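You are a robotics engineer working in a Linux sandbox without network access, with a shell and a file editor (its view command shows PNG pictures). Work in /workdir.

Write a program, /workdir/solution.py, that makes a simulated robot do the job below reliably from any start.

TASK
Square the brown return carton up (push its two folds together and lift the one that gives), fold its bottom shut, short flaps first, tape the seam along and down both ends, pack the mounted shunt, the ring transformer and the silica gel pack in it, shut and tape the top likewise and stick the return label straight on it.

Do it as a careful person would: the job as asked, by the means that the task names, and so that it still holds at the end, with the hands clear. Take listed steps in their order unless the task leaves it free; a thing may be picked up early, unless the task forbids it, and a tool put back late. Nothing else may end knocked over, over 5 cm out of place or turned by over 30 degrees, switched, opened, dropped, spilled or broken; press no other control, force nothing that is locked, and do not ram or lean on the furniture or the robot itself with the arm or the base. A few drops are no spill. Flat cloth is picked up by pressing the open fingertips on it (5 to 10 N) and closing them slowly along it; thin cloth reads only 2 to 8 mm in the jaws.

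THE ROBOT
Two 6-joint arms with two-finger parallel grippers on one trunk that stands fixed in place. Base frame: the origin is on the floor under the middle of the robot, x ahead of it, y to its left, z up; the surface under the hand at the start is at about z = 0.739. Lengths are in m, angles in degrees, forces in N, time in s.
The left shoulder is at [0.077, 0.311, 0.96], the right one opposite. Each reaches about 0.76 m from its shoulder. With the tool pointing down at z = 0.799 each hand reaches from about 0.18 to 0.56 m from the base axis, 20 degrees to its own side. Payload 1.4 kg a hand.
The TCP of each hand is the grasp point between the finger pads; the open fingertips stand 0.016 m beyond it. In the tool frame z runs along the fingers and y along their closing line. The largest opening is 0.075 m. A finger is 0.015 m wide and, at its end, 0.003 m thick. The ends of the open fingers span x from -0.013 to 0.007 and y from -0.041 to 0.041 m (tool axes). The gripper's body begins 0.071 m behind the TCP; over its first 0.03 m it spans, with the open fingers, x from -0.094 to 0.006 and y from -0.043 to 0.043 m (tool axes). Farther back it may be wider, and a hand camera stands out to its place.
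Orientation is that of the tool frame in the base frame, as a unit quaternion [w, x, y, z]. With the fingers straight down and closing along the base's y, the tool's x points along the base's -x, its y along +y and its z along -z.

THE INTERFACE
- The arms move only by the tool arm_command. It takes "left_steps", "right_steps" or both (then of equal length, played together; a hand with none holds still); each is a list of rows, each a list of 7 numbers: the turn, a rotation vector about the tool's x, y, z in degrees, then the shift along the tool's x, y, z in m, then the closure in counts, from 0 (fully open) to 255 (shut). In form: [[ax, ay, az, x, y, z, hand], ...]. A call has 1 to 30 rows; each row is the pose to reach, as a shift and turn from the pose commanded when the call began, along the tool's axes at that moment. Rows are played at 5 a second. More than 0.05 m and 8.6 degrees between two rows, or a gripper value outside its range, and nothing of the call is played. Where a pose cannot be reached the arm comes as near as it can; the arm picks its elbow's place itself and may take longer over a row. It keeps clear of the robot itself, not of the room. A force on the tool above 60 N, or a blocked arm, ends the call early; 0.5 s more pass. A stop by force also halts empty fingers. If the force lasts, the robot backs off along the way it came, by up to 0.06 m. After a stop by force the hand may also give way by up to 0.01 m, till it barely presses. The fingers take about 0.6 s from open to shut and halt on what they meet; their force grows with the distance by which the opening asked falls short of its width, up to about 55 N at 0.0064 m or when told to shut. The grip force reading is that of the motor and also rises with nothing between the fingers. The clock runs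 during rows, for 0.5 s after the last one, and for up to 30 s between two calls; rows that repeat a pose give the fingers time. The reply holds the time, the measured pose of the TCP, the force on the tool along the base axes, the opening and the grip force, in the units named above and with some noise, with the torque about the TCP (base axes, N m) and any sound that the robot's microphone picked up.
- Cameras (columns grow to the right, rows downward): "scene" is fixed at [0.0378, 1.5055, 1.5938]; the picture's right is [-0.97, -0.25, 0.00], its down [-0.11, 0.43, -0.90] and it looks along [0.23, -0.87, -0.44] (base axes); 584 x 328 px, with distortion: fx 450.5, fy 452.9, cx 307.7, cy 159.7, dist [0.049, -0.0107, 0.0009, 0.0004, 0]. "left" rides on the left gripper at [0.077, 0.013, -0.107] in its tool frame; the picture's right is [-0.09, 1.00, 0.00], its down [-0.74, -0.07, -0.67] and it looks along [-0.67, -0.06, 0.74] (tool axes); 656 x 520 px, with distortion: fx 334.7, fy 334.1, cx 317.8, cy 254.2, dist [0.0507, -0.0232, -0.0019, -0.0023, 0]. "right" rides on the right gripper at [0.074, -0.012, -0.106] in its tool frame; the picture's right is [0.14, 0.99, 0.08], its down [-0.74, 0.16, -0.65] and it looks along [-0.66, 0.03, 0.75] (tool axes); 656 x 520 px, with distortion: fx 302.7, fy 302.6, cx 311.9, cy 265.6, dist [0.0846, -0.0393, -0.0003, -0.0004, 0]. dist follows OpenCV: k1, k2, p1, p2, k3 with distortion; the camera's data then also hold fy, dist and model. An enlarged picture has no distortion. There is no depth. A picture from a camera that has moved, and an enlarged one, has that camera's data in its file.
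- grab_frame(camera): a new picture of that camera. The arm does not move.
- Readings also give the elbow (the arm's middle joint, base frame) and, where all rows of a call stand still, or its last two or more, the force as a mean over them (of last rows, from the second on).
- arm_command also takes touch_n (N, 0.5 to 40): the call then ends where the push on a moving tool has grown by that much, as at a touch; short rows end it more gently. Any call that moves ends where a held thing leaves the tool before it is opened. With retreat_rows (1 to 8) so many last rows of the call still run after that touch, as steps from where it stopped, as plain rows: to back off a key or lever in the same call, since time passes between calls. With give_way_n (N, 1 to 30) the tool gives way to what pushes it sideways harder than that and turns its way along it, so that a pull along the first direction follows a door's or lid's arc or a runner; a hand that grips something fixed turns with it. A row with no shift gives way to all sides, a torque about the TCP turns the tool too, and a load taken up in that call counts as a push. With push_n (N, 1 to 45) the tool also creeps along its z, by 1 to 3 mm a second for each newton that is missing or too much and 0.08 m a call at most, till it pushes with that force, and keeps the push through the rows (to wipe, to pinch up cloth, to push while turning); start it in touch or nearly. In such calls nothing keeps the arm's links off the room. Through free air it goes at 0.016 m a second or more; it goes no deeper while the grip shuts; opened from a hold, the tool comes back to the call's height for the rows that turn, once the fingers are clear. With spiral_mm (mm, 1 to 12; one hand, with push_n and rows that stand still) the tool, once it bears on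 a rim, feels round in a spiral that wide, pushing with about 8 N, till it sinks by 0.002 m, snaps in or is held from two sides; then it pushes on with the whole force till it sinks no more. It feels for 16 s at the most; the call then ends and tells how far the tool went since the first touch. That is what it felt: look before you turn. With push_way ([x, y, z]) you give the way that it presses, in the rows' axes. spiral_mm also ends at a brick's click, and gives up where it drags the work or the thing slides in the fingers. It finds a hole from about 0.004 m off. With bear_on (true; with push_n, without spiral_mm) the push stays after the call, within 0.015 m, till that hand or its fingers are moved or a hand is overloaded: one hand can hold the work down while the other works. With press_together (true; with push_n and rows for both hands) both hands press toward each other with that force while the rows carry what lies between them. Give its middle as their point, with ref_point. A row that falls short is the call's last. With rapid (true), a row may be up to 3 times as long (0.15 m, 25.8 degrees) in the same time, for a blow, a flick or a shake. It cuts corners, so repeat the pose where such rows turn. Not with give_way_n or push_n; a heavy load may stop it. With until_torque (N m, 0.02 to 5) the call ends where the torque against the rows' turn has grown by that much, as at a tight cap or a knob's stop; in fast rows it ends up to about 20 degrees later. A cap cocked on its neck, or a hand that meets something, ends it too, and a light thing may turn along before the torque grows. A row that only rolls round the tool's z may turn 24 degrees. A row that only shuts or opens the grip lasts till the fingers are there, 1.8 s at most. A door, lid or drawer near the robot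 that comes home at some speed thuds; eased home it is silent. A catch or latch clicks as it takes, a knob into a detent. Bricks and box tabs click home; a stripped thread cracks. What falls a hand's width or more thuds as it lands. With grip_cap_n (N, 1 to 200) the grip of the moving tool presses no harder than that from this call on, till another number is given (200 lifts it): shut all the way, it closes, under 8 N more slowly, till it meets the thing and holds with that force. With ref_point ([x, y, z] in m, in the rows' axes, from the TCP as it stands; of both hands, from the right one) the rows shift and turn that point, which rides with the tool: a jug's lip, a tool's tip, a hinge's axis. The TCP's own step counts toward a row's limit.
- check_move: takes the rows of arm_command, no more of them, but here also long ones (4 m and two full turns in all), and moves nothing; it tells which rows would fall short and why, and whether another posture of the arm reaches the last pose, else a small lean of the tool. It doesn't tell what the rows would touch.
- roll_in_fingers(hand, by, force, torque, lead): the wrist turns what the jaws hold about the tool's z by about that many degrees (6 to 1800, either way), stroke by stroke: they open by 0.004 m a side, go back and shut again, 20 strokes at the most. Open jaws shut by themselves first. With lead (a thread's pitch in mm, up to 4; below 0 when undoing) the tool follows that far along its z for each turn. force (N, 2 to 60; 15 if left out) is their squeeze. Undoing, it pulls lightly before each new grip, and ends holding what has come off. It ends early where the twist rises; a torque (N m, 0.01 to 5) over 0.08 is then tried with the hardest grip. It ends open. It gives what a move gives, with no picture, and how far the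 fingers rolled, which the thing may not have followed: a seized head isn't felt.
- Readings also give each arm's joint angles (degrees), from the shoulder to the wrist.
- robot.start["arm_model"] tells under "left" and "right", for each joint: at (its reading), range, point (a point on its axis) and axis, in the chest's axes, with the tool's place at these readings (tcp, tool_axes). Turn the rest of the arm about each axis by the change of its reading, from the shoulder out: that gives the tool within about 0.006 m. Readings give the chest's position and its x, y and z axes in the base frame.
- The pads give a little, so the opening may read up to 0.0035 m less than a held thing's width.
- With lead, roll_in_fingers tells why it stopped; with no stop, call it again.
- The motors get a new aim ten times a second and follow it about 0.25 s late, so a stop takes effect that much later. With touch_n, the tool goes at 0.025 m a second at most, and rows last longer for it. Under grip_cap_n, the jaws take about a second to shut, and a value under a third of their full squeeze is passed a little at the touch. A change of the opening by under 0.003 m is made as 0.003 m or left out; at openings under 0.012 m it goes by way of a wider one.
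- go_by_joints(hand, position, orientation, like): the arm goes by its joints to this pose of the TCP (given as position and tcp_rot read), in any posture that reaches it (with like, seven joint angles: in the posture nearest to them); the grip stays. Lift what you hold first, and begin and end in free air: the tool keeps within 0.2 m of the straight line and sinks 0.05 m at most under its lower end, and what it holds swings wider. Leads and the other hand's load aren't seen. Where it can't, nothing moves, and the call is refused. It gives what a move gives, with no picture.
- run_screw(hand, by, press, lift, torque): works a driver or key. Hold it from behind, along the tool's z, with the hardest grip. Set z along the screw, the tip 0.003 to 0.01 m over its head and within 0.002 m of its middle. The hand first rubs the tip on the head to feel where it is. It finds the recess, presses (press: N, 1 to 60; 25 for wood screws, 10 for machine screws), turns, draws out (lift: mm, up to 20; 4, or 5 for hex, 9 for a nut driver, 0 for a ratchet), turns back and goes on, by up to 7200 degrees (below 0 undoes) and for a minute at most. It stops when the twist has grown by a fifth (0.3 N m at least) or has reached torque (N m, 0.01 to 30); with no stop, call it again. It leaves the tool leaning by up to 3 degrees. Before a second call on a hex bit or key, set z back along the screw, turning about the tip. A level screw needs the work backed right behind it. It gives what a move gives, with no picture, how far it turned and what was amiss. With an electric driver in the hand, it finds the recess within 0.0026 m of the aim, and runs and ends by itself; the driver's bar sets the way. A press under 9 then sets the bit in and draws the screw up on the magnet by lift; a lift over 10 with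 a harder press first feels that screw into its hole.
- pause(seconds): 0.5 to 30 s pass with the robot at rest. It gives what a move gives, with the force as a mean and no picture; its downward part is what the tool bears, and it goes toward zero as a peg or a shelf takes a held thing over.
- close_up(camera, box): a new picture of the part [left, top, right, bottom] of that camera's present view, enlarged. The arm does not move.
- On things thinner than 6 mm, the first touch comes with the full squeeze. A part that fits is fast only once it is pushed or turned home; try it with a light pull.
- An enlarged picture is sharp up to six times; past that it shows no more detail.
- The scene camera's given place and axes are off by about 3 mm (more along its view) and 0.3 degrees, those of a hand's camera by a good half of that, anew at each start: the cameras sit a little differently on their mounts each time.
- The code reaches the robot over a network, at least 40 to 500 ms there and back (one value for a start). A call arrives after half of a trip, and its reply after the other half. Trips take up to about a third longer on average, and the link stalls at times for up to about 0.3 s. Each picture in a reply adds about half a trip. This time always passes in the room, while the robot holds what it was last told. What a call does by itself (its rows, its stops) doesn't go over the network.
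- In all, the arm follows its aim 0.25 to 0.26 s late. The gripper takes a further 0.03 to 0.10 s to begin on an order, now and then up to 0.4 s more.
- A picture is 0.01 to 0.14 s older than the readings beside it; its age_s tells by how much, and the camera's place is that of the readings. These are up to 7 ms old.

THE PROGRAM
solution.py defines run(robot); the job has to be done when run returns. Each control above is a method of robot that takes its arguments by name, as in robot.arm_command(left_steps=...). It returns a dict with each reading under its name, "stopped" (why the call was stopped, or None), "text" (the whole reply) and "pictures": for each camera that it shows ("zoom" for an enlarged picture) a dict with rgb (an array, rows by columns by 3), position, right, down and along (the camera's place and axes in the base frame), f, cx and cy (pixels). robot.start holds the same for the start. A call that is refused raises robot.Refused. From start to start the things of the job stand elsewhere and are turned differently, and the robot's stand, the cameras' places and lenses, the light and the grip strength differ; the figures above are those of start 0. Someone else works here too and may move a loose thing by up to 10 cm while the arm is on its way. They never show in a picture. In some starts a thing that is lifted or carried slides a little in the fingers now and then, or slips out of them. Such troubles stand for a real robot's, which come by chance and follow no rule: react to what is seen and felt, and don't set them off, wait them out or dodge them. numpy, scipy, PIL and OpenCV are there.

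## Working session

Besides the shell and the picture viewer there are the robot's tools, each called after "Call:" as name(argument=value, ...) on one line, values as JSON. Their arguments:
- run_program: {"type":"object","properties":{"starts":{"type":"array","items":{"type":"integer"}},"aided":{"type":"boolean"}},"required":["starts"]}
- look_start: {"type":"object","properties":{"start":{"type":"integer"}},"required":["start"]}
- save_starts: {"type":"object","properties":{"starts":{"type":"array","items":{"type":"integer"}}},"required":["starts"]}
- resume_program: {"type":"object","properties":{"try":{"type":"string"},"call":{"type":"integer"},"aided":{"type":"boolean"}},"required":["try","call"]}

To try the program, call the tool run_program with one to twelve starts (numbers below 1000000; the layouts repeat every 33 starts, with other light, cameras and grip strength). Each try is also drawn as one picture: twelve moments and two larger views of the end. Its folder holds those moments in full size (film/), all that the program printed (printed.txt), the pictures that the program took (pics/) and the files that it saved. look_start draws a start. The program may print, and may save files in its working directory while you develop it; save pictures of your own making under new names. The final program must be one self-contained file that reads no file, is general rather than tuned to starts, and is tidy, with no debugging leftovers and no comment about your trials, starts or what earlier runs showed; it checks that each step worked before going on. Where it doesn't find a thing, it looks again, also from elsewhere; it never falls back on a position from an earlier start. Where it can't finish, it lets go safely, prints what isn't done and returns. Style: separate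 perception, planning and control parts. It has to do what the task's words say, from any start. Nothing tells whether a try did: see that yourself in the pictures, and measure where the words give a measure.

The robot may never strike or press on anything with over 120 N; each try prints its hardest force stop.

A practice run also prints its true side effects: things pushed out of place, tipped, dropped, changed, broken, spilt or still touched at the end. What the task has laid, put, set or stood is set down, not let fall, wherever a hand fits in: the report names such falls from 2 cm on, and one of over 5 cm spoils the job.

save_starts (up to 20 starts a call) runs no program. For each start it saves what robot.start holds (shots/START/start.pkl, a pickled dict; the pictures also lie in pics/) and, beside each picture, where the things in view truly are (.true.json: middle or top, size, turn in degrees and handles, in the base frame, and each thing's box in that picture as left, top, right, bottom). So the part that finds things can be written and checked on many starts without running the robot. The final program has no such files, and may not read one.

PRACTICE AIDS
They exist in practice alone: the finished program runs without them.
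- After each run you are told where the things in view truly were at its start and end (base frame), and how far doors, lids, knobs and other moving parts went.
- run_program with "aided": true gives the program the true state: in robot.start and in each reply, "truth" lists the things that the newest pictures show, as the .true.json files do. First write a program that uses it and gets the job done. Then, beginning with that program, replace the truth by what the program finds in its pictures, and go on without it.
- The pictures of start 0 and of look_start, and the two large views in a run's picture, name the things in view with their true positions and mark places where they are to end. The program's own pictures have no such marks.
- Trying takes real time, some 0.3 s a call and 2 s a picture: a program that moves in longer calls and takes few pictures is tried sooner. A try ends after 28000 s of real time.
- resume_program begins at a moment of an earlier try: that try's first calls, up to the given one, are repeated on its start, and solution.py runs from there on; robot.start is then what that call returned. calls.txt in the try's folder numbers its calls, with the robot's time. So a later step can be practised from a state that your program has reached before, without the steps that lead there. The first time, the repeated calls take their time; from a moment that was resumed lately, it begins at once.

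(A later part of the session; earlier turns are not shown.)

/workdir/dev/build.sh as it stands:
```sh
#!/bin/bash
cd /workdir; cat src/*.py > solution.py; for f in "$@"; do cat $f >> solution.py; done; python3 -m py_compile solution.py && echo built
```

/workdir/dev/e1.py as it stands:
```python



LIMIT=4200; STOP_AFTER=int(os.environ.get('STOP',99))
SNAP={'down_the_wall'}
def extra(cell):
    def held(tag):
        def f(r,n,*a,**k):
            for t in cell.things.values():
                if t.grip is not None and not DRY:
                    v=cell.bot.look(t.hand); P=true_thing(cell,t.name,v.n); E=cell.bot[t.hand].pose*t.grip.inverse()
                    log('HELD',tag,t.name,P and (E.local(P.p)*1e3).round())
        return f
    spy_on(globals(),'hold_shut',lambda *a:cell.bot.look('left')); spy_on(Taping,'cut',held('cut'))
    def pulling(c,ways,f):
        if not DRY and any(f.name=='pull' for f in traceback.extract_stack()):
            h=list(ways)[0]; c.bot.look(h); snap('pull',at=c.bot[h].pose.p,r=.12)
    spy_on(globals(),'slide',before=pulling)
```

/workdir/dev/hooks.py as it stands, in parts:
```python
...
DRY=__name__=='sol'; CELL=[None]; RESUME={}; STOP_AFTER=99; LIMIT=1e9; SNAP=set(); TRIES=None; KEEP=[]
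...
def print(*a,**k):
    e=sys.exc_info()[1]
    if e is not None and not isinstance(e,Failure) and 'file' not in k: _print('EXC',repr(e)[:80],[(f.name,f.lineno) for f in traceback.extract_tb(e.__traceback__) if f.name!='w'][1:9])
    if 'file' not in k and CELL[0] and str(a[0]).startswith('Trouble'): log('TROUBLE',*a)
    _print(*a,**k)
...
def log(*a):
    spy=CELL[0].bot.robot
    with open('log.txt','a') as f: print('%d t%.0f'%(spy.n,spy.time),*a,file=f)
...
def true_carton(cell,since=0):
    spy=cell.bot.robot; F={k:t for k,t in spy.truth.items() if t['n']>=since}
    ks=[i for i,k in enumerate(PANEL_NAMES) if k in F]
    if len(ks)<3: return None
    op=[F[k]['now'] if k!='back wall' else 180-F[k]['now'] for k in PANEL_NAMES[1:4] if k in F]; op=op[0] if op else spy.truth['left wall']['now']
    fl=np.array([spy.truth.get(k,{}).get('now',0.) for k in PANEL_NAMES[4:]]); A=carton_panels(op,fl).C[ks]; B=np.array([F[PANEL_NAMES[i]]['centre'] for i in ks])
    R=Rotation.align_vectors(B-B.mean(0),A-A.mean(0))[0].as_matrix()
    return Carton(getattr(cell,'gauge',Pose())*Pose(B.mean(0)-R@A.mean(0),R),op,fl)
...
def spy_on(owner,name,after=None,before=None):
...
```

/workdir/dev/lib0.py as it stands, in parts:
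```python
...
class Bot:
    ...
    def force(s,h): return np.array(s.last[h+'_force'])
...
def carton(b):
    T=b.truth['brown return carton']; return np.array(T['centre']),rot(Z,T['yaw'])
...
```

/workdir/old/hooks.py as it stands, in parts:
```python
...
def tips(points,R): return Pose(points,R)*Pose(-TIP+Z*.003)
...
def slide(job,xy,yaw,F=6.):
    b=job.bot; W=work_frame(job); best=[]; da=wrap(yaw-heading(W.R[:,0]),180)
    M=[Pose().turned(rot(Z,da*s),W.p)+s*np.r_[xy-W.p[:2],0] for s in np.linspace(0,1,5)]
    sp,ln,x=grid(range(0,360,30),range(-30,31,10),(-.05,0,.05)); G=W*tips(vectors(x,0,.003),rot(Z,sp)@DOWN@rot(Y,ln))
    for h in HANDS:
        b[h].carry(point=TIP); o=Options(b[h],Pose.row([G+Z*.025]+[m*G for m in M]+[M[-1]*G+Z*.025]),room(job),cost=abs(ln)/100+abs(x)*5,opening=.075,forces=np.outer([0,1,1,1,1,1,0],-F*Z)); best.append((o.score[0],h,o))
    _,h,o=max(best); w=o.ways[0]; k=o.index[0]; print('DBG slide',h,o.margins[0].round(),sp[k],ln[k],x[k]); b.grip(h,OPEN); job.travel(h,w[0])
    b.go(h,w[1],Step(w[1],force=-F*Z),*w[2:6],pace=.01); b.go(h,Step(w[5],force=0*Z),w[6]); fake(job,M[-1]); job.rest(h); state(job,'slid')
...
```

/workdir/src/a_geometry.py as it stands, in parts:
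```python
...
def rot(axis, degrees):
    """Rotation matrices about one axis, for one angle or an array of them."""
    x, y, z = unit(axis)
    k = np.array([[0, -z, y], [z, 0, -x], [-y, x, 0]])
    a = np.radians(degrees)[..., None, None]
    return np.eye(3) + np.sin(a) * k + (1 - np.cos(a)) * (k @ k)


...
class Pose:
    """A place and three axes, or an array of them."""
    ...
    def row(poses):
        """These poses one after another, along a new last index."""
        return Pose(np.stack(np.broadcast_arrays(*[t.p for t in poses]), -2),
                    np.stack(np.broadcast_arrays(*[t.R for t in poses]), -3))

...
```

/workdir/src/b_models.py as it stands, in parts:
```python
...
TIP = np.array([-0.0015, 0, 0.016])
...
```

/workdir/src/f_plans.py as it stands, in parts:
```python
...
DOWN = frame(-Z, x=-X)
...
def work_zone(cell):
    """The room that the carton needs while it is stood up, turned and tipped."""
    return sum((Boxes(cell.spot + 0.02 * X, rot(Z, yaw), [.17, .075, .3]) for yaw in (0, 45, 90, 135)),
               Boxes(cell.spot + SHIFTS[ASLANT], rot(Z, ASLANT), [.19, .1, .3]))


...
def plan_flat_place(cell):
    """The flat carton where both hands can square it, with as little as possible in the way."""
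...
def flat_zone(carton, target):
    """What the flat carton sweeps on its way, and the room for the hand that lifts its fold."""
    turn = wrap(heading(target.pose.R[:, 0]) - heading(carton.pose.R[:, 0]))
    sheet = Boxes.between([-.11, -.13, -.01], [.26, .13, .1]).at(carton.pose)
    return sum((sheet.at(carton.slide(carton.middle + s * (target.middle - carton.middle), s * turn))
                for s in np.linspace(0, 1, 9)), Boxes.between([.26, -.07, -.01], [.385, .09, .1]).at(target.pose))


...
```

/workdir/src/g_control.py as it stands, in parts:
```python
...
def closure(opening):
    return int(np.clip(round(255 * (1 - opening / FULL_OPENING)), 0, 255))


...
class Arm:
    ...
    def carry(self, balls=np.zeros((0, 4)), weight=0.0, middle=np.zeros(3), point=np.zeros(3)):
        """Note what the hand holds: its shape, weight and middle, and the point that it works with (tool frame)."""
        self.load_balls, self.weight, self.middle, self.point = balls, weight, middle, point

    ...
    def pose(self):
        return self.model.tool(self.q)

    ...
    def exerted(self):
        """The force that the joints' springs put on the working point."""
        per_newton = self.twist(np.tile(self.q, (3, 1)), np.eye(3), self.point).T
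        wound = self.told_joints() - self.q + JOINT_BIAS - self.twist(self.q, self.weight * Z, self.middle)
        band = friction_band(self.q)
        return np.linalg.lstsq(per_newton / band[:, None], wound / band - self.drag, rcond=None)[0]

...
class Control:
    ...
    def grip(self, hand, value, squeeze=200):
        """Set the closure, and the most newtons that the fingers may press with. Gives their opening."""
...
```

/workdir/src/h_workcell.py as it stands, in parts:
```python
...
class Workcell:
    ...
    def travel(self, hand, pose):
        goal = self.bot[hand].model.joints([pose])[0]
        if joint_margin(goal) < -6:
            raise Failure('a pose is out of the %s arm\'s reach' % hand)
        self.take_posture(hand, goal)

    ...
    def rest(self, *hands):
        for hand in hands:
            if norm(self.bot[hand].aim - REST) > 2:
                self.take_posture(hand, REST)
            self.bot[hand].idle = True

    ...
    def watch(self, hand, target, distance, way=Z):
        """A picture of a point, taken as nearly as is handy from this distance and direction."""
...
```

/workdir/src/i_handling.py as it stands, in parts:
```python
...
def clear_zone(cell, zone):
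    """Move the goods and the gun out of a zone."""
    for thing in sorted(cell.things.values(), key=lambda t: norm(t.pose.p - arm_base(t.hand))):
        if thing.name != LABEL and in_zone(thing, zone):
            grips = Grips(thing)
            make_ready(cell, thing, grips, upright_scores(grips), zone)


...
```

```bash
cd /workdir && cat src/g_control.py
```

```text
# ======================================================================== control: soft arms in true coordinates

JOINT_BIAS = np.array([0, .1, .14, 0, 0, 0])
OPEN, SHUT = 0, 255


def friction_band(q):
    """Degrees by which each joint trails its command; friction grows with the weight that a joint bears."""
    reach = 0.26 * (sind(q[1]) + cosd(q[1] + q[2] - 104)) + 0.1 * sind(q[1] + q[2] + q[3])
    return np.array([.34, .55 + 1.4 * abs(reach), .74, .5 + .7 * abs(sind(q[1] + q[2] + q[3])), .68, .6])


def closure(opening):
    return int(np.clip(round(255 * (1 - opening / FULL_OPENING)), 0, 255))


class Step:
    """A tool pose to reach, with the closure and the force that the tool is to exert there (None: as before)."""

    def __init__(self, pose, grip=None, force=None):
        self.pose, self.grip, self.force = pose, grip, force


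class Arm:
    """One arm's state: its readings, the pose it was told, and the true pose and force that this aims at."""

    def __init__(self, hand, model, reply):
        self.hand, self.model, self.q, self.drag = hand, model, None, np.zeros(6)
        self.read(reply)
        self.told, self.aim, self.grip = read_pose(reply, hand), self.q, closure(self.opening)
        self.force, self.spring = np.zeros(3), np.zeros(6)
        self.bearing, self.adrift, self.idle, self.squeeze = False, True, True, 200
        self.carry()

    def carry(self, balls=np.zeros((0, 4)), weight=0.0, middle=np.zeros(3), point=np.zeros(3)):
        """Note what the hand holds: its shape, weight and middle, and the point that it works with (tool frame)."""
        self.load_balls, self.weight, self.middle, self.point = balls, weight, middle, point

    def halt(self, told):
        """A stop of either arm takes the tension out of both."""
        self.told, self.aim, self.force, self.spring, self.adrift = told, self.q, np.zeros(3), np.zeros(6), True

    def read(self, reply):
        pose = read_pose(reply, self.hand)
        before, self.q = self.q, inverse(self.hand, pose.p, pose.R)
        if before is not None:
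            self.drag = np.where(np.abs(self.q - before) > 0.3, np.sign(self.q - before), self.drag)
        self.opening, self.felt = reply[self.hand + '_grip_width'], np.array(reply[self.hand + '_force'])

    @property
    def pose(self):
        return self.model.tool(self.q)

    @property
    def goal(self):
        return self.model.tool(self.aim)

    def told_joints(self):
        return inverse(self.hand, self.told.p, self.told.R)

    def tool_balls(self):
        return np.vstack([gripper_balls(self.opening), self.load_balls])

    def balls(self):
        centres, radii = arm_balls(self.model, self.q[None], self.tool_balls())
        return centres[0], radii

    def keep_out(self):
        """Balls round the arm where it is, and where it has been told to be: the robot keeps the other arm off these."""
        (centres, radii), (told, told_radii) = self.balls(), arm_balls(self.model.as_read(), self.told_joints(), np.zeros((0, 4)))
        return np.vstack([centres, told]), np.concatenate([radii, told_radii])

    def twist(self, q, force, point):
        """How far the joints' springs are wound up by a force at a point of the tool."""
        p, R, points, axes = self.model.chain(q)
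        torque = (np.cross((p + R @ point)[..., None, :] - points, force[..., None, :]) * axes).sum(-1)
        return np.degrees(torque / JOINT_STIFFNESS)

    def exerted(self):
        """The force that the joints' springs put on the working point."""
        per_newton = self.twist(np.tile(self.q, (3, 1)), np.eye(3), self.point).T
        wound = self.told_joints() - self.q + JOINT_BIAS - self.twist(self.q, self.weight * Z, self.middle)
        band = friction_band(self.q)
        return np.linalg.lstsq(per_newton / band[:, None], wound / band - self.drag, rcond=None)[0]

    def sample(self, steps, counts):
        """Joint angles, closures and forces of the rows that lead through these steps."""
        poses, grips, forces, pose, grip, force = [], [], [], self.goal, self.grip, self.force
        for step, count in zip(steps, counts):
            grip = grip if step.grip is None else step.grip
            new_force = force if step.force is None else np.asarray(step.force, float)
            for share in np.arange(1, count + 1) / count:
                poses.append(pose.towards(step.pose, share))
                grips.append(grip)
                forces.append(force + share * (new_force - force))
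            pose, force = step.pose, new_force
        q = self.model.joints(poses)
        if np.any((q < JOINT_LOW - 3) | (q > JOINT_HIGH + 3)):
            raise Failure('a pose is out of the %s arm\'s reach' % self.hand)
        return q, grips, np.array(forces)

    def lead(self, q, forces):
        """Joint angles to ask for, so that the arm gets to q against its friction and exerts these forces."""
        springs = self.twist(q, forces, self.point) + self.twist(q, self.weight * Z, self.middle)
        at = self.aim if self.bearing else self.q
        slack = np.clip(self.told_joints() - self.spring - at + JOINT_BIAS, -friction_band(at), friction_band(at))
        asked = []
        for target in q:
            moves = np.abs(target - at) > 0.12
            slack = np.where(moves, friction_band(target) * np.sign(target - at), 0.75 * slack)
            at = np.where(moves, target, at)
            asked.append(at + slack - JOINT_BIAS)
        return np.clip(asked + springs, JOINT_LOW + 1, JOINT_HIGH - 1), springs


class Control:
    """Moves the arms and takes pictures."""

    def __init__(self, robot):
        self.robot, self.calibration = robot, Calibration(robot.start)
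        self.arms = {h: Arm(h, self.calibration.arms[h], robot.start) for h in HANDS}
        self.hues, self.sounds = {}, ''

    def __getitem__(self, hand):
        return self.arms[hand]

    def _take(self, reply):
        for arm in self.arms.values():
            arm.read(reply)
        self.sounds += str(reply.get('heard', ''))
        return reply

    def _rows(self, asked, grips):
        """Tool poses for these joint angles, with more rows put in where a step would be too long."""
        rows, last = {h: [] for h in asked}, {h: self[h].told for h in asked}
        poses = {h: [Pose(p, R) for p, R in zip(*forward(h, q)[:2])] for h, q in asked.items()}
        for k in range(len(next(iter(asked.values())))):
            parts = 1 + int(max(max(norm(poses[h][k].p - last[h].p) / 0.048, last[h].angle_to(poses[h][k]) / 8.3)
                                for h in asked))
            for h in asked:
                rows[h] += [(last[h].towards(poses[h][k], (j + 1) / parts), grips[h][k], k) for j in range(parts)]
                last[h] = poses[h][k]
        return rows

    def _play(self, plans, hold=1):
        """Play rows of (joint angles, closures, forces) for one or both hands."""
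        asked, springs, grips = {}, {}, {}
        for h, (q, grip, force) in plans.items():
            asked[h], springs[h] = self[h].lead(q, force)
            grips[h] = grip
        rows = {h: r + r[-1:] * hold for h, r in self._rows(asked, grips).items()}
        for first in range(0, len(next(iter(rows.values()))), 30):
            part = {h: r[first:first + 30] for h, r in rows.items()}
            steps = {h + '_steps': [[*map(float, turn_vector(self[h].told.R.T @ pose.R)),
                                     *map(float, self[h].told.local(pose.p)), int(grip)] for pose, grip, _ in r]
                     for h, r in part.items()}
            before = {h: read_pose_of(arm) for h, arm in self.arms.items()}
            reply = self._take(self.robot.arm_command(**steps))
            short = re.search(r'(\w+) hand out of reach\D*(\d+)', reply['text'])
            for h, r in part.items():
                arm, last = self[h], r[int(short.group(2)) - 1 if short else -1]
                arm.told, arm.grip, k = self._stop_place(arm, r, reply) if reply['stopped'] else last
                arm.aim, arm.force, arm.spring = plans[h][0][k], plans[h][2][k], springs[h][k]
            if reply['stopped']:
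                for h, arm in self.arms.items():
                    arm.halt(arm.told if h in part else before[h])
                raise Failure('a move was stopped: ' + reply['stopped'])
            if short:
                self[short.group(1)].adrift = True
                raise Failure('the %s arm fell short' % short.group(1))

    @staticmethod
    def _stop_place(arm, rows, reply):
        """After a stop the robot keeps the point of the rows' line that is nearest to where the tool is."""
        found = re.search(r'row (\d+)', reply['stopped'])
        played = rows[:int(found.group(1))] if found else rows
        if 'the measured one' in reply['stopped']:
            return (read_pose(reply, arm.hand), *played[-1][1:])
        at, options = read_pose(reply, arm.hand).p, []
        for before, (pose, grip, k) in zip([arm.told] + [row[0] for row in played], played):
            line = pose.p - before.p
            share = np.clip((at - before.p) @ line / (line @ line + 1e-12), 0, 1)
            options.append((before.towards(pose, share), grip, k))
        return min(options[::-1], key=lambda option: norm(option[0].p - at))

    def move(self, ways, pace=0.015, hold=1):
        """Move in straight lines, `pace` metres a row. `ways` gives each hand equally many poses or steps."""
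        ways = {h: [s if isinstance(s, Step) else Step(s) for s in way] for h, way in ways.items()}
        counts = []
        for h, way in ways.items():
            poses = [self[h].goal] + [s.pose for s in way]
            forces = list(itertools.accumulate([s.force for s in way], lambda a, b: a if b is None else b,
                                               initial=self[h].force))
            counts.append([max(norm(b.p - a.p) / pace, a.angle_to(b) / min(6, 300 * pace), norm(np.subtract(g, f)) / 2, 1)
                           for a, b, f, g in zip(poses, poses[1:], forces, forces[1:])])
        counts = np.ceil(np.max(counts, 0) - 1e-6).astype(int)
        self._play({h: self[h].sample(way, counts) for h, way in ways.items()}, hold)

    def go(self, hand, *way, **options):
        self.move({hand: way}, **options)

    def settle(self, hand, pose=None, within=0.0015, tries=3):
        """Go to a pose in free air and correct what is left."""
        pose = pose or self[hand].goal
        for _ in range(tries):
            if norm(self[hand].pose.p - pose.p) < within and norm(self[hand].goal.p - pose.p) < within:
                break
            self.go(hand, pose, pace=0.006)

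    def follow(self, hand, way):
        """Go along a way given by joint angles."""
        rows = []
        for a, b in zip(way, way[1:]):
            line = forward(hand, np.linspace(a, b, 9))
            length = norm(np.diff(line[0], axis=0)).sum()
            count = int(max(length / 0.036, norm(b - a) / 7.5)) + 1
            rows += list(np.linspace(a, b, count + 1)[1:])
        before = rows[-2] if len(rows) > 1 else way[0]
        rows[-1:] = [before + share * (rows[-1] - before) for share in (0.55, 0.87, 1)]
        arm = self[hand]
        arm.bearing = False
        self.anchor(hand)
        self._play({hand: (np.array(rows), [arm.grip] * len(rows), np.tile(arm.force, (len(rows), 1)))})
        arm.adrift |= norm(arm.pose.p - arm.goal.p) > 0.015
        self.anchor(hand)

    def anchor(self, hand):
        """Make the commanded pose exactly known again, in free air. Where the robot refuses, it is left for later."""
        arm = self[hand]
        if arm.adrift:
            x, y, z, w = (float(c) for c in Rotation.from_matrix(arm.told.R).as_quat())
            with contextlib.suppress(self.robot.Refused):
                self._take(self.robot.go_by_joints(hand=hand, position=[float(c) for c in arm.told.p], orientation=[w, x, y, z]))
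                arm.adrift = False

    def grip(self, hand, value, squeeze=200):
        """Set the closure, and the most newtons that the fingers may press with. Gives their opening."""
        arm = self[hand]
        if (value, squeeze) != (arm.grip, arm.squeeze):
            options = {} if squeeze == arm.squeeze else {'grip_cap_n': squeeze}
            arm.grip, arm.squeeze = value, squeeze
            reply = self._take(self.robot.arm_command(**{hand + '_steps': [[0.0] * 6 + [int(value)]] * 3}, **options))
            if 'out of reach' in reply['text']:
                arm.halt(read_pose(reply, hand))
        return arm.opening

    def pause(self, seconds=0.5):
        self._take(self.robot.pause(seconds=seconds))

    def look(self, camera, box=None):
        """A new picture, or an enlarged part of one, with the robot's own parts marked as hidden."""
        if box is None:
            picture = self.robot.grab_frame(camera=camera)['pictures'][camera]
        else:
            picture = self.robot.close_up(camera=camera, box=[int(c) for c in box])['pictures']['zoom']
        return self.view(camera, picture, box is not None)

    def view(self, camera, picture, enlarged=False):
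        joints, given = None, camera_pose(picture)
        if camera == 'scene':
            pose = self.calibration.camera(camera) * self.calibration.scene_given.inverse() * given
        else:
            arm = self[camera]
            tool = read_pose_of(arm) if enlarged else given * arm.model.mount.inverse()
            joints = inverse(camera, tool.p, tool.R)
            pose = self.calibration.camera(camera, joints) * (tool * arm.model.mount).inverse() * given
        view = View(camera, picture, pose, joints)
        for hand, arm in self.arms.items():
            if hand == camera:
                for hull in gripper_hulls(arm.opening):
                    view.hide(arm.model.tool(joints)(hull))
            else:
                view.hide_balls(*arm.balls())
        view.balance(*self.hues.get(camera, ()))
        return view


def read_pose_of(arm):
    return Pose(*forward(arm.hand, arm.q)[:2])
```

```bash
cd /workdir && cat src/h_workcell.py; cat dev/d.py | cut -c1-240
```

```text
# ======================================================================== control: getting about and looking round

UNSEEN = (Boxes.between([.2, -1, 0], [1.2, 1, .8]) + Boxes.between([.68, -1, 0], [1.2, 1, 1.03])
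          + Boxes.between([.15, -1, 0], [1.2, -.5, 2]))
REST = np.array([-17.0, -3, 95, 84, 90, -17])


class Workcell:
    """The robot, with what it knows of the things around it."""

    def __init__(self, robot):
        self.bot, self.things, self.carton, self.packed = Control(robot), {}, None, {}
        self.table, self.fixed, self.doubts = 0.74, UNSEEN, []
        self.desk = self.half_width = self.spot = self.lying_spot = None
        self.rng = np.random.default_rng(1)

    def lay_out(self, desk, half_width, leaflet):
        """Note the table, what stands beside and on it, and the spots where the carton is worked on."""
        self.desk, self.half_width = desk, half_width
        sides = Boxes.between([-.2, -2, -1], [1, -half_width - .01, 2]) + Boxes.between([.3, half_width, -1], [1, 2, 2])
        self.fixed = sides.at(desk) + LEAFLET.at(leaflet)
        edge = desk.p @ desk.R[:, 0] / desk.R[0, 0]
        self.spot, self.lying_spot = (np.array([x + max(0, edge - 0.33), 0, self.table]) for x in (0.43, 0.47))

    def table_box(self):
        return Boxes.between([-1, -2, 0], [2, 2, self.table])

    def off_table(self):
        return (Boxes.between([-1, -2, -1], [0, 2, 1]) + Boxes.between([-1, self.half_width, -1], [1, 2, 1])).at(self.desk)

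    def contents(self):
        return sum(self.packed.values(), Boxes()).at(self.carton.pose)

    def room(self, *ignore):
        parts = {name: thing.boxes() for name, thing in self.things.items() if thing.grip is None}
        parts.update(table=self.table_box(), carton=self.carton.panels if self.carton else Boxes())
        return sum((boxes for name, boxes in parts.items() if name not in ignore), self.fixed)

    def space(self, hand, alone=False):
        arm = self.bot[hand]
        return Space(arm.model, arm.tool_balls(), self.room(), None if alone else self.bot[OTHER[hand]].keep_out())

    def travel(self, hand, pose):
        goal = self.bot[hand].model.joints([pose])[0]
        if joint_margin(goal) < -6:
            raise Failure('a pose is out of the %s arm\'s reach' % hand)
        self.take_posture(hand, goal)

    def take_posture(self, hand, goal):
        """Go to these joint angles by a free way. The other arm makes room if it is idle."""
        arm, other = self.bot[hand], self.bot[OTHER[hand]]
        arm.idle = False
        line = arm_balls(arm.model, np.linspace(arm.q, goal, 12)[2:], arm.tool_balls())
        if other.idle and ball_gaps(line, other.balls()).min() < 0.06:
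            self.rest(other.hand)
        self.bot.follow(hand, self.space(hand).find_way(arm.q, goal))

    def rest(self, *hands):
        for hand in hands:
            if norm(self.bot[hand].aim - REST) > 2:
                self.take_posture(hand, REST)
            self.bot[hand].idle = True

    def outlooks(self, hand, target, distances, lowest, tilts):
        """Joint angles at which this hand's camera has a free view of a point, its lines of sight and their tilts."""
        model, other = self.bot[hand].model, self.bot[OTHER[hand]]
        limits = np.transpose([(0, 360), (lowest, 90), distances, (0, 360), tilts])
        around, up, far, spin, tilt = self.rng.uniform(*limits, (5000, 5)).T
        toward = rot(Z, around) @ rot(Y, -up)
        lines = far[:, None] * toward[..., 0]
        q = model.joints(Pose(target + lines, toward @ frame(-X, x=Y) @ rot(Z, spin) @ rot(X, -tilt)) * model.mount.inverse())
        good = np.flatnonzero(joint_margin(q) > 6)
        good = good[self.space(hand, alone=other.idle).clearance(q[good]) > 0.04]
        if self.carton and norm((target - self.carton.middle)[:2]) > 0.15:
            good = good[self.carton.panels.distance(target + np.linspace(0.2 * lines[good], lines[good], 12)).min(0) > 0.04]
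        if not len(good):
            raise Failure('the %s camera cannot get a view' % hand)
        return q[good], lines[good], tilt[good]

    def watch(self, hand, target, distance, way=Z):
        """A picture of a point, taken as nearly as is handy from this distance and direction."""
        arm = self.bot[hand]
        q, lines, tilt = self.outlooks(hand, target, (0.85 * distance, 1.3 * distance), 25, (14, 25))
        fitness = unit(lines) @ unit(way) - np.abs(norm(lines) - distance) + tilt / 150 - norm(q - arm.q) / 1500
        self.take_posture(hand, q[fitness.argmax()])
        arm.idle = True
        return self.bot.look(hand)

    def find_flat(self):
        """Look for the flat carton, from one side after the other."""
        near = np.array([0.45, 0.03, self.table])
        for hand, way in itertools.product(HANDS, (Z, Z - 0.5 * X, Z + 0.5 * Y)):
            self.rest(OTHER[hand])
            view = self.watch(hand, near, 0.47, way)
            pose = find_flat_carton(view, self.table, near)
            if pose is not None:
                self.carton = Carton(pose)
                return
            card = view.on_plane(np.argwhere(view.card * view.free > 0.8)[::9, ::-1], self.table)
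            card = card[norm(card - near) < 0.35]
            near = np.median(card, 0) if len(card) > 200 else near
        raise Failure('the carton was not found')

    def calibrate(self, count=7):
        """Find the arms' and cameras' errors from pictures of the flat carton in many postures. Gives those pictures."""
        calibration, views = self.bot.calibration, []
        calibration.sightings = []
        for hand in HANDS:
            self.rest(OTHER[hand])
            views.append(self.watch(hand, self.carton.middle, 0.47))
            self.bot.hues[hand] = views[-1].grey, views[-1].tint
            for q in varied_postures(self.outlooks(hand, self.carton.middle, (0.3, 0.4), 35, (12, 18))[0], self.bot[hand].q, count, 4):
                self.take_posture(hand, q)
                views.append(self.bot.look(hand))
                if calibration.sight(views[-1], self.carton.pose):
                    self.carton = Carton(calibration.solve(self.carton.pose))
                if calibration.count(hand) == count:
                    break
            if calibration.count(hand) < count - 1:
                raise Failure('the pictures of the flat carton disagree')
        self.table = self.carton.pose.p[2] - CARD / 2
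        for view in views:
            view.pose = calibration.camera(view.camera, view.joints)
        return views

    def survey(self):
        """Find the carton, the robot's own errors, the table and all loose things."""
        for hand in HANDS:
            self.bot.anchor(hand)
            self.bot.grip(hand, SHUT)
        self.things, self.carton, self.bot.hues, self.fixed = {}, None, {}, UNSEEN
        self.find_flat()
        views = self.calibrate()
        for hand in ('right', 'left'):
            views += [self.watch(hand, self.carton.middle * [0, 1, 1] + [x, y * SIDE[hand], 0], 0.42)
                      for x, y in ((0.58, 0.3), (0.46, 0.45))]
            self.rest(hand)
        desk, half_width = find_table(views, np.array([*self.carton.middle[:2], self.table]))
        self.lay_out(desk, half_width, find_leaflet(views, desk))
        for name in (GUN, LABEL) + GOODS:
            self.things[name] = self.search(name, views)

    def search(self, name, views=()):
        """Find a thing on its side of the table, with more pictures from elsewhere as long as it doesn't show."""
        hand, views = BUILDS[name].hand, list(views)
        middle, taken = self.desk([0.25, 0.33 * SIDE[hand], 0]), self.room(name, 'table')
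        for x, y in ((0, 0), (0.18, -0.2), (0.15, 0.12), (-0.1, 0.12), (-0.1, -0.2), (0.1, -0.1), (0, 0)):
            sighting = find_thing(name, views, self.table, middle, 0.36, taken)
            near = sighting.pose.p if sighting else middle + [x, y * SIDE[hand], 0]
            views.append(self.watch(hand, near, 0.3 if sighting else 0.38))
            sighting = find_thing(name, views[-1:], self.table, near, 0.03 if sighting else 0.25, taken)
            if sighting:
                return Thing(name, sighting.pose, sighting.scale)
        raise Failure('the %s was not found' % name)

    def see(self, thing):
        """Find a thing anew."""
        view = self.watch(thing.hand, thing.pose.p, 0.32)
        sighting = find_thing(thing.name, [view], self.table, thing.pose.p, 0.14, self.room(thing.name, 'table'))
        thing.pose, thing.lost = (sighting or self.search(thing.name)).pose, False

    def glance(self, thing):
        """Tell from where the hand is whether a thing still lies in its place, and note that more exactly."""
        sighting = confirm_thing(thing, self.bot.look(thing.hand))
        if sighting is None or norm(sighting.pose.p - thing.pose.p) > 0.02 or sighting.pose.angle_to(thing.pose) > 15:
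            return False
        thing.pose = sighting.pose
        return True

    def find_inside(self, thing):
        """Tell whether a thing shows on the floor of the open carton, and note where."""
        floor, looks = carton_floor(self), PACKED_SHUNT if thing.name == SHUNT else thing.name
        for x, y in (SLOTS[thing.name], (-0.04, 0), (0.04, 0)):
            view = self.watch(thing.hand, floor([x, y, 0.02]), 0.38, floor.R @ [-x, -y, 0.25])
            sighting = find_thing(looks, [view], floor.p[2], floor.p, 0.1)
            if sighting:
                thing.pose = sighting.pose
                return True
        return False

    def note_packed(self, thing):
        self.packed[thing.name] = self.things.pop(thing.name).boxes().at(self.carton.pose.inverse())

    def carton_view(self, hand):
        target = np.array([*self.carton.middle[:2], self.carton.panels.corners()[..., 2].max() - 0.05])
        return self.watch(hand, target, 0.42, [-0.25, 0.65 * SIDE[hand], 0.72])

    def see_carton(self):
        """Fit the carton's state to new pictures, and give those. It may have slid, or be in one of the states in `doubts`."""
        for _ in range(3):
            views, guesses = [self.carton_view(hand) for hand in HANDS], [self.carton] + self.doubts
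            carton, share = locate_carton(views, guesses)
            if share > 0.45 and norm((carton.middle - self.carton.middle)[:2]) < 0.09:
                self.carton, self.doubts = carton, []
                return views
            self.carton, *self.doubts = [carton] * int(share > 0.45) + [g.moved(g.slide(carton.middle, 0.0)) for g in guesses]
        raise Failure('the carton was not found')

    def expect(self, carton):
        """Look at the carton after work that should have left it in this state."""
        self.carton, self.doubts = carton, [self.carton] + [doubt for doubt in self.doubts if doubt is not carton]
        return self.see_carton()

    def check_carton(self, hand):
        """Make sure from where a hand is that the carton is still in its place."""
        carton, fit = fit_carton([self.bot.look(hand)], self.carton, 0.008, 2.0, 3.0)
        if fit.count > 30 and (fit.share < 0.3 or norm(carton.middle - self.carton.middle) > 0.018):
            raise Failure('the carton has moved')


import sys,glob,json,pickle,time
from PIL import Image
exec(''.join(open(f).read() for f in sorted(glob.glob('/workdir/src/*.py'))))
exec(open('/workdir/dev/hooks.py').read())
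def loadpic(f):
    c=json.load(open(f[:-4]+'.json')); c['rgb']=np.array(Image.open(f).convert('RGB')); return c
def save(im,f='/workdir/dev/m.png'): Image.fromarray(im).save(f)
def truth(n):
    T={}
    for f in glob.glob(f'/workdir/shots/{n}/pics/*.true.json'):
        d=json.load(open(f)); d=d.get('things',d) if isinstance(d,dict) else d
        for t in d: T[t['name'].replace('brown return carton ','')]=t
    return T
def mont(ims,cols,sc=1):
    ims=[cv2.resize(i,None,fx=sc,fy=sc,interpolation=cv2.INTER_AREA if sc<1 else cv2.INTER_CUBIC) for i in ims]
    h=max(i.shape[0] for i in ims);w=max(i.shape[1] for i in ims); M=np.zeros((-(-len(ims)//cols)*h,cols*w,3),np.uint8)
    for k,i in enumerate(ims): r,c=divmod(k,cols); M[r*h:r*h+i.shape[0],c*w:c*w+i.shape[1]]=i
    save(M)
def start_views(n):
    class R: start=pickle.load(open(f'/workdir/shots/{n}/start.pkl','rb'))
    b=Control(R); return b,{c:b.view(c,R.start['pictures'][c]) for c in('scene','left','right')}
def rd(n,run='*'): return sorted(glob.glob('/workdir/runs/%s_start%d'%(run,n)))[-1]
def V(n,k,run='*'):
    "view, believed carton, true carton, true things, arms, things"
    d=undump(sorted(glob.glob('/workdir/runs/%s_start%d/view_%04d.pkl'%(run,n,k)))[-1]); return (fat(d[0]),*d[1:])
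def draw(im,v,boxes,col=(0,255,0)):
    for c in boxes.corners():
        if v.depth(c).min()>.02:
            p=v.project(c).astype(int)
            for i,j in itertools.combinations(range(8),2):
                if bin(i^j).count('1')==1 and (i&1 or boxes.H[:,2].max()>.003): cv2.line(im,tuple(map(int,p[i])),tuple(map(int,p[j])),col,1)
    return im
def tag(im,t): im=np.ascontiguousarray(im); cv2.putText(im,str(t),(4,30),0,1,(255,255,0),2); return im
def calls(n,a,b,run='*'):
    for k,st,kw,o in [(l[0],l[2],l[3],l[4]) for l in pickle.load(open(rd(n,run)+'/log.pkl','rb')) if a<=l[0]<=b and 'left_position' in l[4]]:
        print(k,[s for s in st if s not in('_play','move','go','<lambda>')][-1],*['%s %s F%s w%.0f'%(h[0].upper() if h+'_steps' in kw else h[0],(np.array(o[h+'_position'])*1e3).round().astype(int),np.round(o[h+'_force']).astype(int),o[h+'_g
def tolds(n,run='*'):
    "call -> (told poses, reply)"
    T={}; out={}
    for k,f,st,kw,o in pickle.load(open(rd(n,run)+'/log.pkl','rb')):
        if f=='go_by_joints': w,x,y,z=kw['orientation']; T[kw['hand']]=Pose(kw['position'],Rotation.from_quat([x,y,z,w]).as_matrix())
        rows={h:Pose.row([T[h]*Pose(r[3:6],turn_matrix(r[:3])) for r in kw[h+'_steps']]) for h in T if h+'_steps' in kw}
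        T.update({h:r[-1] for h,r in rows.items()}); out[k]=(dict(T),o,rows)
    return out
```

```bash
cd /workdir && cat > dev/x.py <<'EOF'

STOP_AFTER=1
def experiment(cell):
    bot=cell.bot; target=plan_flat_place(cell); clear_zone(cell, flat_zone(cell.carton, target) + work_zone(cell)); cell.rest('right')
    def truth():
        cell.watch('left',cell.carton.middle,.42); t=true_carton(cell,bot.robot.n) if not DRY else cell.carton; cell.carton=t; return t
    sg=1
    for tag,x,y,R,op,F in (('flap',-.02,-.09,np.eye(3),0,6),('wall',-.02,0,np.eye(3),0,6),('wall mid',.075,0,np.eye(3),0,6),('flap x+4',-.02,-.09,rot(X,4),0,6),('flap x-4',-.02,-.09,rot(X,-4),0,6),
                           ('wall y+15',-.02,0,rot(Y,15),0,6),('wall y-15',-.02,0,rot(Y,-15),0,6),('wall open',-.02,0,np.eye(3),.05,6),('wall x+15',-.02,0,rot(X,15),0,6)):
        a=truth(); bot['left'].carry(point=TIP)
        tip=tips(a.pose([x,y,.01]),DOWN@R); sh=sg*.04*X
        way=Pose.row([tip+.04*Z,tip,tip+sh/2,tip+sh,tip+sh+.04*Z])
        bot.grip('left',closure(op)); cell.travel('left',way[0]); d=slide(cell,{'left':way},F)
        b=truth(); m=b.pose([x,y,.01])-a.pose([x,y,.01]); print(tag,'tip',(d*1e3).round(),'carton',(m*1e3).round())
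        if abs(m[0])>.015: sg=-sg
STEPS=list(STEPS); STEPS[1]=('experiment',experiment)
_extra=extra
def extra(cell):
    def moved(r,n,b,ways,**k):
        if any(f.name=='slide' for f in traceback.extract_stack()):
            for h in ways: log(' drag',h,b[h].force.round(1),'ex',b[h].exerted().round(1),'felt',b[h].felt,'z',(b[h].pose.R[2]).round(2),'tip',(b[h].pose(TIP)*1e3).round(1))
    spy_on(Control,'move',moved)
EOF
sed -n '/^STEPS/,$p' src/k_job.py; dev/build.sh dev/hooks.py dev/e1.py dev/x.py
```

```text
STEPS = (('find the things', Workcell.survey),
         ('square the carton up', square_up),
         ('fold the short bottom flaps', fold_short_flaps, BOTTOM),
         ('fold the long bottom flaps', fold_long_flaps, BOTTOM),
         ('tape the bottom', tape_seam),
         ('turn the carton over', set_up, TOP, PACKING),
         *(('pack the ' + name, pack, name) for name in GOODS),
         ('fold the short top flaps', fold_short_flaps, TOP),
         ('fold the long top flaps', fold_long_flaps, TOP),
         ('tape the top', tape_seam),
         ('stick the label on', stick_label),
         ('put the tape gun back', put_gun_back))


def attempt(cell, name, step, *arguments):
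    """Do one step. After a failure let go, look anew and try again. Tells whether it was done."""
    for k in range(8):
        try:
            if k:
                let_go(cell)
                look_anew(cell)
            step(cell, *arguments)
            return True
        except Exception as failure:
            print('Trouble while trying to %s: %s.' % (name, failure))
    return False


def run(robot):
    cell = Workcell(robot)
    for k, step in enumerate(STEPS):
        if not attempt(cell, *step):
            attempt(cell, 'let go', let_go)
            print('Not done: %s.' % ', '.join(name for name, *_ in STEPS[k:]))
            return
    print('The carton is packed, taped and labelled.')
built
```

Call:
resume_program(try="071_start147", call=63, aided=true)

```text
start 147: the program ran to its end; ended at 1454 s after 596 calls; force stops 0; side effects: ret carton left is still touched; picture: runs/072_start147/film.png
truly, at the start (base frame, m): brown return carton middle [0.378, 0.081, 0.734], turned -114.0 degrees; mounted shunt middle [0.488, 0.464, 0.748], turned -1.0 degrees; brown return carton inside top [0.332, 0.102, 0.811], turned -114.0 degrees; ring transformer middle [0.41, 0.304, 0.751], turned 142.0 degrees; silica gel pack middle [0.543, 0.233, 0.747], turned -172.0 degrees; return label middle [0.467, -0.485, 0.808], turned -99.0 degrees; brown return carton back bottom flap middle [0.23, -0.017, 0.743], turned to 0.0 degrees (shut 90.0, open 0.0); brown return carton back wall middle [0.316, -0.055, 0.743], turned to 178.0 degrees (shut 90.0, open 0.0); brown return carton right bottom flap middle [0.22, -0.05, 0.737], turned to -0.0 degrees (shut 90.0, open 0.0); brown return carton left bottom flap middle [0.31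, 0.15, 0.741], turned to 0.0 degrees (shut 90.0, open 0.0); brown return carton front bottom flap middle [0.292, 0.12, 0.734], turned to 0.0 degrees (shut 90.0, open 0.0); brown return carton back top flap middle [0.401, -0.094, 0.743], turned to 0.0 degrees (shut 90.0, open 0.0); brown return carton left wall middle [0.392, 0.113, 0.741], turned to 2.0 degrees (shut 90.0, open 0.0); brown return carton front top flap middle [0.463, 0.043, 0.734], turned to 0.0 degrees (shut 90.0, open 0.0); brown return carton left top flap middle [0.474, 0.076, 0.741], turned to 0.0 degrees (shut 90.0, open 0.0); red tape gun middle [0.388, -0.321, 0.761], turned -1.0 degrees
truly, at the end (base frame, m): brown return carton middle [0.393, 0.079, 0.734], turned -115.0 degrees; mounted shunt middle [0.488, 0.464, 0.748], turned -1.0 degrees; brown return carton inside top [0.348, 0.1, 0.811], turned -115.0 degrees; ring transformer middle [0.41, 0.304, 0.751], turned 142.0 degrees; silica gel pack middle [0.543, 0.233, 0.747], turned -172.0 degrees; return label middle [0.467, -0.485, 0.808], turned -99.0 degrees; brown return carton left wall middle [0.408, 0.111, 0.741], turned to 2.0 degrees (shut 90.0, open 0.0); brown return carton left top flap middle [0.489, 0.074, 0.741], turned to 0.0 degrees (shut 90.0, open 0.0); brown return carton front top flap middle [0.478, 0.04, 0.734], turned to 0.0 degrees (shut 90.0, open 0.0); brown return carton left bottom flap middle [0.326, 0.148, 0.741], turned to 0.3 degrees (shut 90.0, open 0.0); brown return carton front bottom flap middle [0.308, 0.118, 0.734], turned to 0.0 degrees (shut 90.0, open 0.0); brown return carton back wall middle [0.331, -0.057, 0.743], turned to 178.0 degrees (shut 90.0, open 0.0); brown return carton back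 top flap middle [0.416, -0.096, 0.743], turned to 0.0 degrees (shut 90.0, open 0.0); brown return carton back bottom flap middle [0.245, -0.018, 0.743], turned to 0.0 degrees (shut 90.0, open 0.0); brown return carton right wall middle [0.316, -0.09, 0.737], turned to 2.0 degrees (shut 90.0, open 0.0); brown return carton right top flap middle [0.398, -0.127, 0.737], turned to -0.0 degrees (shut 90.0, open 0.0)
truly, parts that move: brown return carton back bottom flap turns from 90 (shut) to 0 (open) degrees: 0 at the start, 0 to 0 on the way, 0 at the end; brown return carton back wall turns from 90 (shut) to 0 (open) degrees: 178 at the start, 178 to 178 on the way, 178 at the end; brown return carton right bottom flap turns from 90 (shut) to 0 (open) degrees: -0 at the start, -0 to -0 on the way, -0 at the end; brown return carton left bottom flap turns from 90 (shut) to 0 (open) degrees: 0 at the start, 0 to 0.4 on the way, 0.3 at the end; brown return carton front bottom flap turns from 90 (shut) to 0 (open) degrees: 0 at the start, 0 to 0 on the way, 0 at the end; brown return carton back top flap turns from 90 (shut) to 0 (open) degrees: 0 at the start, 0 to 0 on the way, 0 at the end; brown return carton left wall turns from 90 (shut) to 0 (open) degrees: 2 at the start, 2 to 2 on the way, 2 at the end; brown return carton front top flap turns from 90 (shut) to 0 (open) degrees: 0 at the start, 0 to 0 on the way, 0 at the end
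r/runs/071_start147/1.ckpt')
flap tip [32.  1.  0.] carton [ 0. -0.  0.]
wall tip [38.  2.  0.] carton [ 1. -0. -0.]
wall mid tip [36.  1.  0.] carton [ 1. -0. -0.]
flap x+4 tip [42.  1.  0.] carton [ 0. -0. -0.]
flap x-4 tip [32.  2.  0.] carton [0. 0. 0.]
Trouble while trying to experiment: a pose is out of the left arm's reach.
flap tip [32.  2.  0.] carton [1. 0. 0.]
wall tip [34.  2.  0.] carton [ 0.  0. -0.]
wall mid tip [23.  3.  0.] carton [ 1. -0.  0.]
flap x+4 tip [33.  2.  0.] carton [ 0. -0.  0.]
flap x-4 tip [28.  3.  0.] carton [ 0.  0. -0.]
Trouble while trying to experiment: a pose is out of the left arm's reach.
flap tip [30.  2.  0.] carton [ 0. -0.  0.]
wall tip [38.  2.  0.] carton [ 0. -0. -0.]
wall mid tip [25.  2.  0.] carton [ 1. -0.  0.]
flap x+4 tip [37.  1.  0.] carton [0. 0. 0.]
flap x-4 tip [40.  2.  0.] carton [ 1. -0. -0.]
Trouble while trying to experiment: a pose is out of the left arm's reach.
flap tip [37.  2.  0.] carton [-0. -0.  0.]
wall tip [38.  1.  0.] carton [ 0. -0. -0.]
wall mid tip [23.  3.  0.] carton [ 1. -0. -0.]
flap x+4 tip [21.  3.  0.] carton [-0. -0.  0.]
flap x-4 tip [34.  2.  0.] carton [ 0. -0. -0.]
Trouble while trying to experiment: a pose is out of the left arm's reach.
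flap tip [40.  3.  0.] carton [ 0.  0. -0.]
wall tip [39.  1.  0.] carton [0. 0. 0.]
wall mid tip [31.  2.  0.] carton [ 0. -0. -0.]
flap x+4 tip [33.  2.  0.] carton [1. 0. 0.]
flap x-4 tip [34.  2.  0.] carton [ 0. -0. -0.]
Trouble while trying to experiment: a pose is out of the left arm's reach.
flap tip [32.  3.  0.] carton [ 0. -0.  0.]
wall tip [39.  3.  0.] carton [ 0. -0. -0.]
wall mid tip [39.  1.  0.] carton [ 1. -0. -0.]
flap x+4 tip [29.  4.  0.] carton [ 0. -0.  0.]
flap x-4 tip [31.  3.  0.] carton [ 1. -0. -0.]
Trouble while trying to experiment: a pose is out of the left arm's reach.
flap tip [38.  1.  0.] carton [ 0. -0.  0.]
wall tip [26.  3.  0.] carton [ 1. -0. -0.]
wall mid tip [32.  1.  0.] carton [ 1. -0.  0.]
flap x+4 tip [29.  4.  0.] carton [ 0. -0.  0.]
flap x-4 tip [36.  3.  0.] carton [0. 0. 0.]
Trouble while trying to experiment: a pose is out of the left arm's reach.
flap tip [32.  3.  0.] carton [ 0. -0. -0.]
wall tip [28.  2.  0.] carton [ 0.  0. -0.]
wall mid tip [23.  3.  0.] carton [ 1. -0. -0.]
flap x+4 tip [31.  2.  0.] carton [ 0. -0. -0.]
flap x-4 tip [35.  2.  0.] carton [1. 0. 0.]
Trouble while trying to experiment: a pose is out of the left arm's reach.
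FAILED 1 experiment
real 981 cpu 27
```

```bash
cd /workdir && grep drag runs/072_start147/log.txt | head -22 | cut -c1-170 | sed 's/  */ /g'; sed -n '/^def gripper_balls/,/^def arm_balls/p' src/b_models.py; sed -n '/^def carton_panels/,/^class Build/p' src/b_models.py
```

```text
81 t222 drag left [ 2.1 0. -6. ] ex [ 2.6 -0. -5.9] felt [-0.5 0.3 8. ] z [ 0. 0.01 -1. ] tip [317.4 135.5 741.5]
82 t224 drag left [ 2.1 0. -6. ] ex [ 4.1 0.7 -7.1] felt [-9. 0.6 9.2] z [ 0.07 -0. -1. ] tip [318.5 135.6 741.4]
83 t225 drag left [ 4.1 -0.2 -6. ] ex [ 6.1 -0.4 -7.9] felt [-9.1 1.3 8.3] z [ 0.07 0.01 -1. ] tip [337.6 136.9 741.3]
84 t227 drag left [ 6. -0.5 -6. ] ex [ 7.4 -0.7 -7.7] felt [-8.8 1.7 8.3] z [ 0.04 0.01 -1. ] tip [346. 135.8 741.3]
85 t228 drag left [ 6. -0.5 -6. ] ex [ 6.4 -0.8 -11.2] felt [-5.7 -0.9 9.3] z [ 0.04 0.01 -1. ] tip [348.1 135.8 740.9]
86 t229 drag left [ 6. -0.6 -6. ] ex [ 7. -0.9 -7.5] felt [-3.8 -1.3 6. ] z [ 0.04 0.01 -1. ] tip [348.4 135.6 741.1]
87 t232 drag left [0. 0. 0.] ex [-0.3 -0.3 0.5] felt [ 0.3 -0.3 -2.7] z [ 0. -0.01 -1. ] tip [356.9 134.8 778.2]
93 t246 drag left [ 2.1 0. -6. ] ex [ 2.4 -0.7 -4.8] felt [ 1.1 -1.9 8.4] z [ 0. 0.01 -1. ] tip [401.1 99.3 742.4]
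94 t248 drag left [ 2.1 0. -6. ] ex [ 4.1 0.2 -6.9] felt [-9.9 2.4 8.1] z [ 0.06 0.01 -1. ] tip [402. 99.1 742.4]
95 t250 drag left [ 3.9 -0.2 -6. ] ex [ 5.9 0.4 -7.1] felt [-11.3 3.3 8.3] z [ 0.06 0.01 -1. ] tip [422.6 100.1 742.1]
96 t251 drag left [ 5.7 -0.5 -6. ] ex [ 6.8 0.2 -7.9] felt [-11.2 2.4 9.3] z [ 0.03 0. -1. ] tip [431. 99.7 742. ]
97 t252 drag left [ 6. -0.7 -6. ] ex [ 6.1 -1.1 -7.2] felt [-10.8 2.6 8.9] z [ 0.01 0. -1. ] tip [437.5 98.9 742. ]
98 t256 drag left [0. 0. 0.] ex [-0.4 -0.8 -0.1] felt [ 0.4 0. -2.9] z [ 0.01 -0. -1. ] tip [437.7 95.8 776. ]
104 t269 drag left [ 2.1 0. -6. ] ex [ 2.3 -0.7 -4.7] felt [-6.3 3.8 7.9] z [-0. 0. -1.] tip [363.1 12.3 745.2]
105 t270 drag left [ 2.1 0. -6. ] ex [ 4.3 -0.1 -8.7] felt [-9.9 2.9 9.9] z [ 0.06 0.02 -1. ] tip [364.3 12.5 744.9]
106 t272 drag left [ 3.8 -0.2 -6. ] ex [ 7.1 0.5 -8.3] felt [-11.7 3.1 10.7] z [ 0.08 0.01 -1. ] tip [376.4 12.5 745.2]
107 t273 drag left [ 6. -0.4 -6. ] ex [ 7.1 -0.9 -8.9] felt [-11.1 3.9 8.1] z [ 0.04 0.01 -1. ] tip [391.2 11.4 745. ]
108 t275 drag left [ 6. -0.4 -6. ] ex [ 6. -0.8 -12. ] felt [-5.3 -0.6 10. ] z [ 0.02 0. -1. ] tip [396.4 11.1 744.8]
109 t278 drag left [0. 0. 0.] ex [0.1 0.1 2.4] felt [ 0.1 -0.6 -2.6] z [ 0.01 -0. -1. ] tip [398. 10.5 774.9]
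115 t292 drag left [ 2.1 0. -6. ] ex [ 2.5 -0.4 -2.4] felt [-4. 2.1 7.7] z [ 0. -0.07 -1. ] tip [316.7 136.5 741.5]
116 t293 drag left [ 2.1 0. -6. ] ex [ 4.3 0.2 -7.8] felt [-7.6 1.2 10.2] z [ 0.07 -0.06 -1. ] tip [317.6 136.9 741.2]
117 t295 drag left [ 4.2 -0.4 -6. ] ex [ 6.7 0.2 -8.9] felt [-10.6 2.4 9.1] z [ 0.08 -0.05 -0.99] tip [335.8 137.7 741.4]
def gripper_balls(opening):
    """Balls (x, y, z, radius) that fill the gripper, in the tool frame."""
    fingers = [(FINGER_BALLS + [0, opening / 2, 0, 0]) * [1, s, 1, 1] for s in (-1, 1)]
    return np.vstack(fingers + [BODY_BALLS])


def arm_balls(model, q, tool_balls):
def carton_panels(opening, flaps=np.zeros(8)):
    """The carton's panels about the middle of its front wall, with y toward the top.

    Walls 0-3 (front, right, back, left), their bottom flaps 4-7 and their top flaps 8-11."""
    parts, hinge = [None] * 12, np.array([-LENGTH / 2, 0, CARD / 2])
    for k, (angle, length) in enumerate(((0, LENGTH), (opening, WIDTH), (180, LENGTH), (180 + opening, WIDTH))):
        R, half = rot(Y, -float(angle)), HALF_HEIGHT[k % 2]
        centre = hinge + R @ [length / 2, 0, -CARD / 2]
        hinge = hinge + length * R[:, 0]
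        parts[k] = centre, R, [length / 2, half, CARD / 2]
        for end, s in enumerate((-1, 1)):
            F = R @ rot(X, s * float(flaps[4 * end + k]))
            parts[4 + 4 * end + k] = (centre + s * half * Y + s * FLAP / 2 * F[:, 1], F,
                                      [length / 2 - FLAP_INSET[k % 2], FLAP / 2, CARD / 2])
    return Boxes(*zip(*parts))


BOTTOM, TOP = 0, 1


class Carton:
    """The pose of the carton's front wall, how far its walls are opened, and the angles of its flaps."""

    def __init__(self, pose, opening=2.0, flaps=np.zeros(8)):
        self.pose, self.opening, self.flaps = pose, opening, np.array(flaps, float)
        self.panels = carton_panels(opening, flaps).at(pose)
        self.middle = self.panels.C[:4].mean(0)
        self.upper_end = None if abs(pose.R[2, 1]) < 0.7 else int(pose.R[2, 1] > 0)

    def moved(self, motion):
        return Carton(motion * self.pose, self.opening, self.flaps)

    def slide(self, place, turn):
        """The level motion that turns the carton and brings its middle over a place."""
        return Pose().turned(rot(Z, turn), self.middle) + (place - self.middle) * [1, 1, 0]

    def resting(self, table):
        return self.moved(Pose((table - self.panels.corners()[..., 2].min()) * Z))

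    def can_shear(self):
        return self.opening > 20 and self.flaps[0] < 75

    def sheared(self, opening):
        other = Carton(self.pose, opening, self.flaps)
        return other.moved(other.slide(self.middle, 0.0))

    def squared(self, side):
        """The same with its walls square and this one in its place."""
        square = Carton(self.pose, 90, self.flaps)
        return square.moved(Pose(self.panels.C[side] - square.panels.C[side]))

    def folded(self, sides, angle):
        """The same with these flaps of the upper end at another angle."""
        flaps = self.flaps.copy()
        flaps[4 * self.upper_end + np.array(sides)] = angle
        return Carton(self.pose, self.opening, flaps)

    def upper_flaps(self):
        return self.flaps[4 * self.upper_end:][:4]

    def standing_sides(self):
        return [side for side in (0, 2) if self.upper_flaps()[side] < 25]

    def outward(self, side):
        return -self.panels.R[side, :, 2]

    def side(self, way, among=range(4)):
        return max(among, key=lambda k: self.outward(k) @ way)

    def lid(self, yaw):
        """The middle of the upper end, with x along the seam as near as possible to a heading."""
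        x = self.pose.R[:, 0] * np.sign(cosd(heading(self.pose.R[:, 0]) - yaw))
        return Pose(self.middle + HALF_HEIGHT[0] * Z, frame(Z, x=x))


SHUNT, RING, SILICA, GUN, LABEL = 'mounted shunt', 'ring transformer', 'silica gel pack', 'tape gun', 'return label'
GOODS = (SHUNT, RING, SILICA)
ROLLER = np.array([.1415, -.0505, 0])


def ring_of_balls(x, y, z, radius, ball):
    return [[x + radius * cosd(a), y + radius * sind(a), z, ball] for a in range(0, 360, 60)]


class Build:
```

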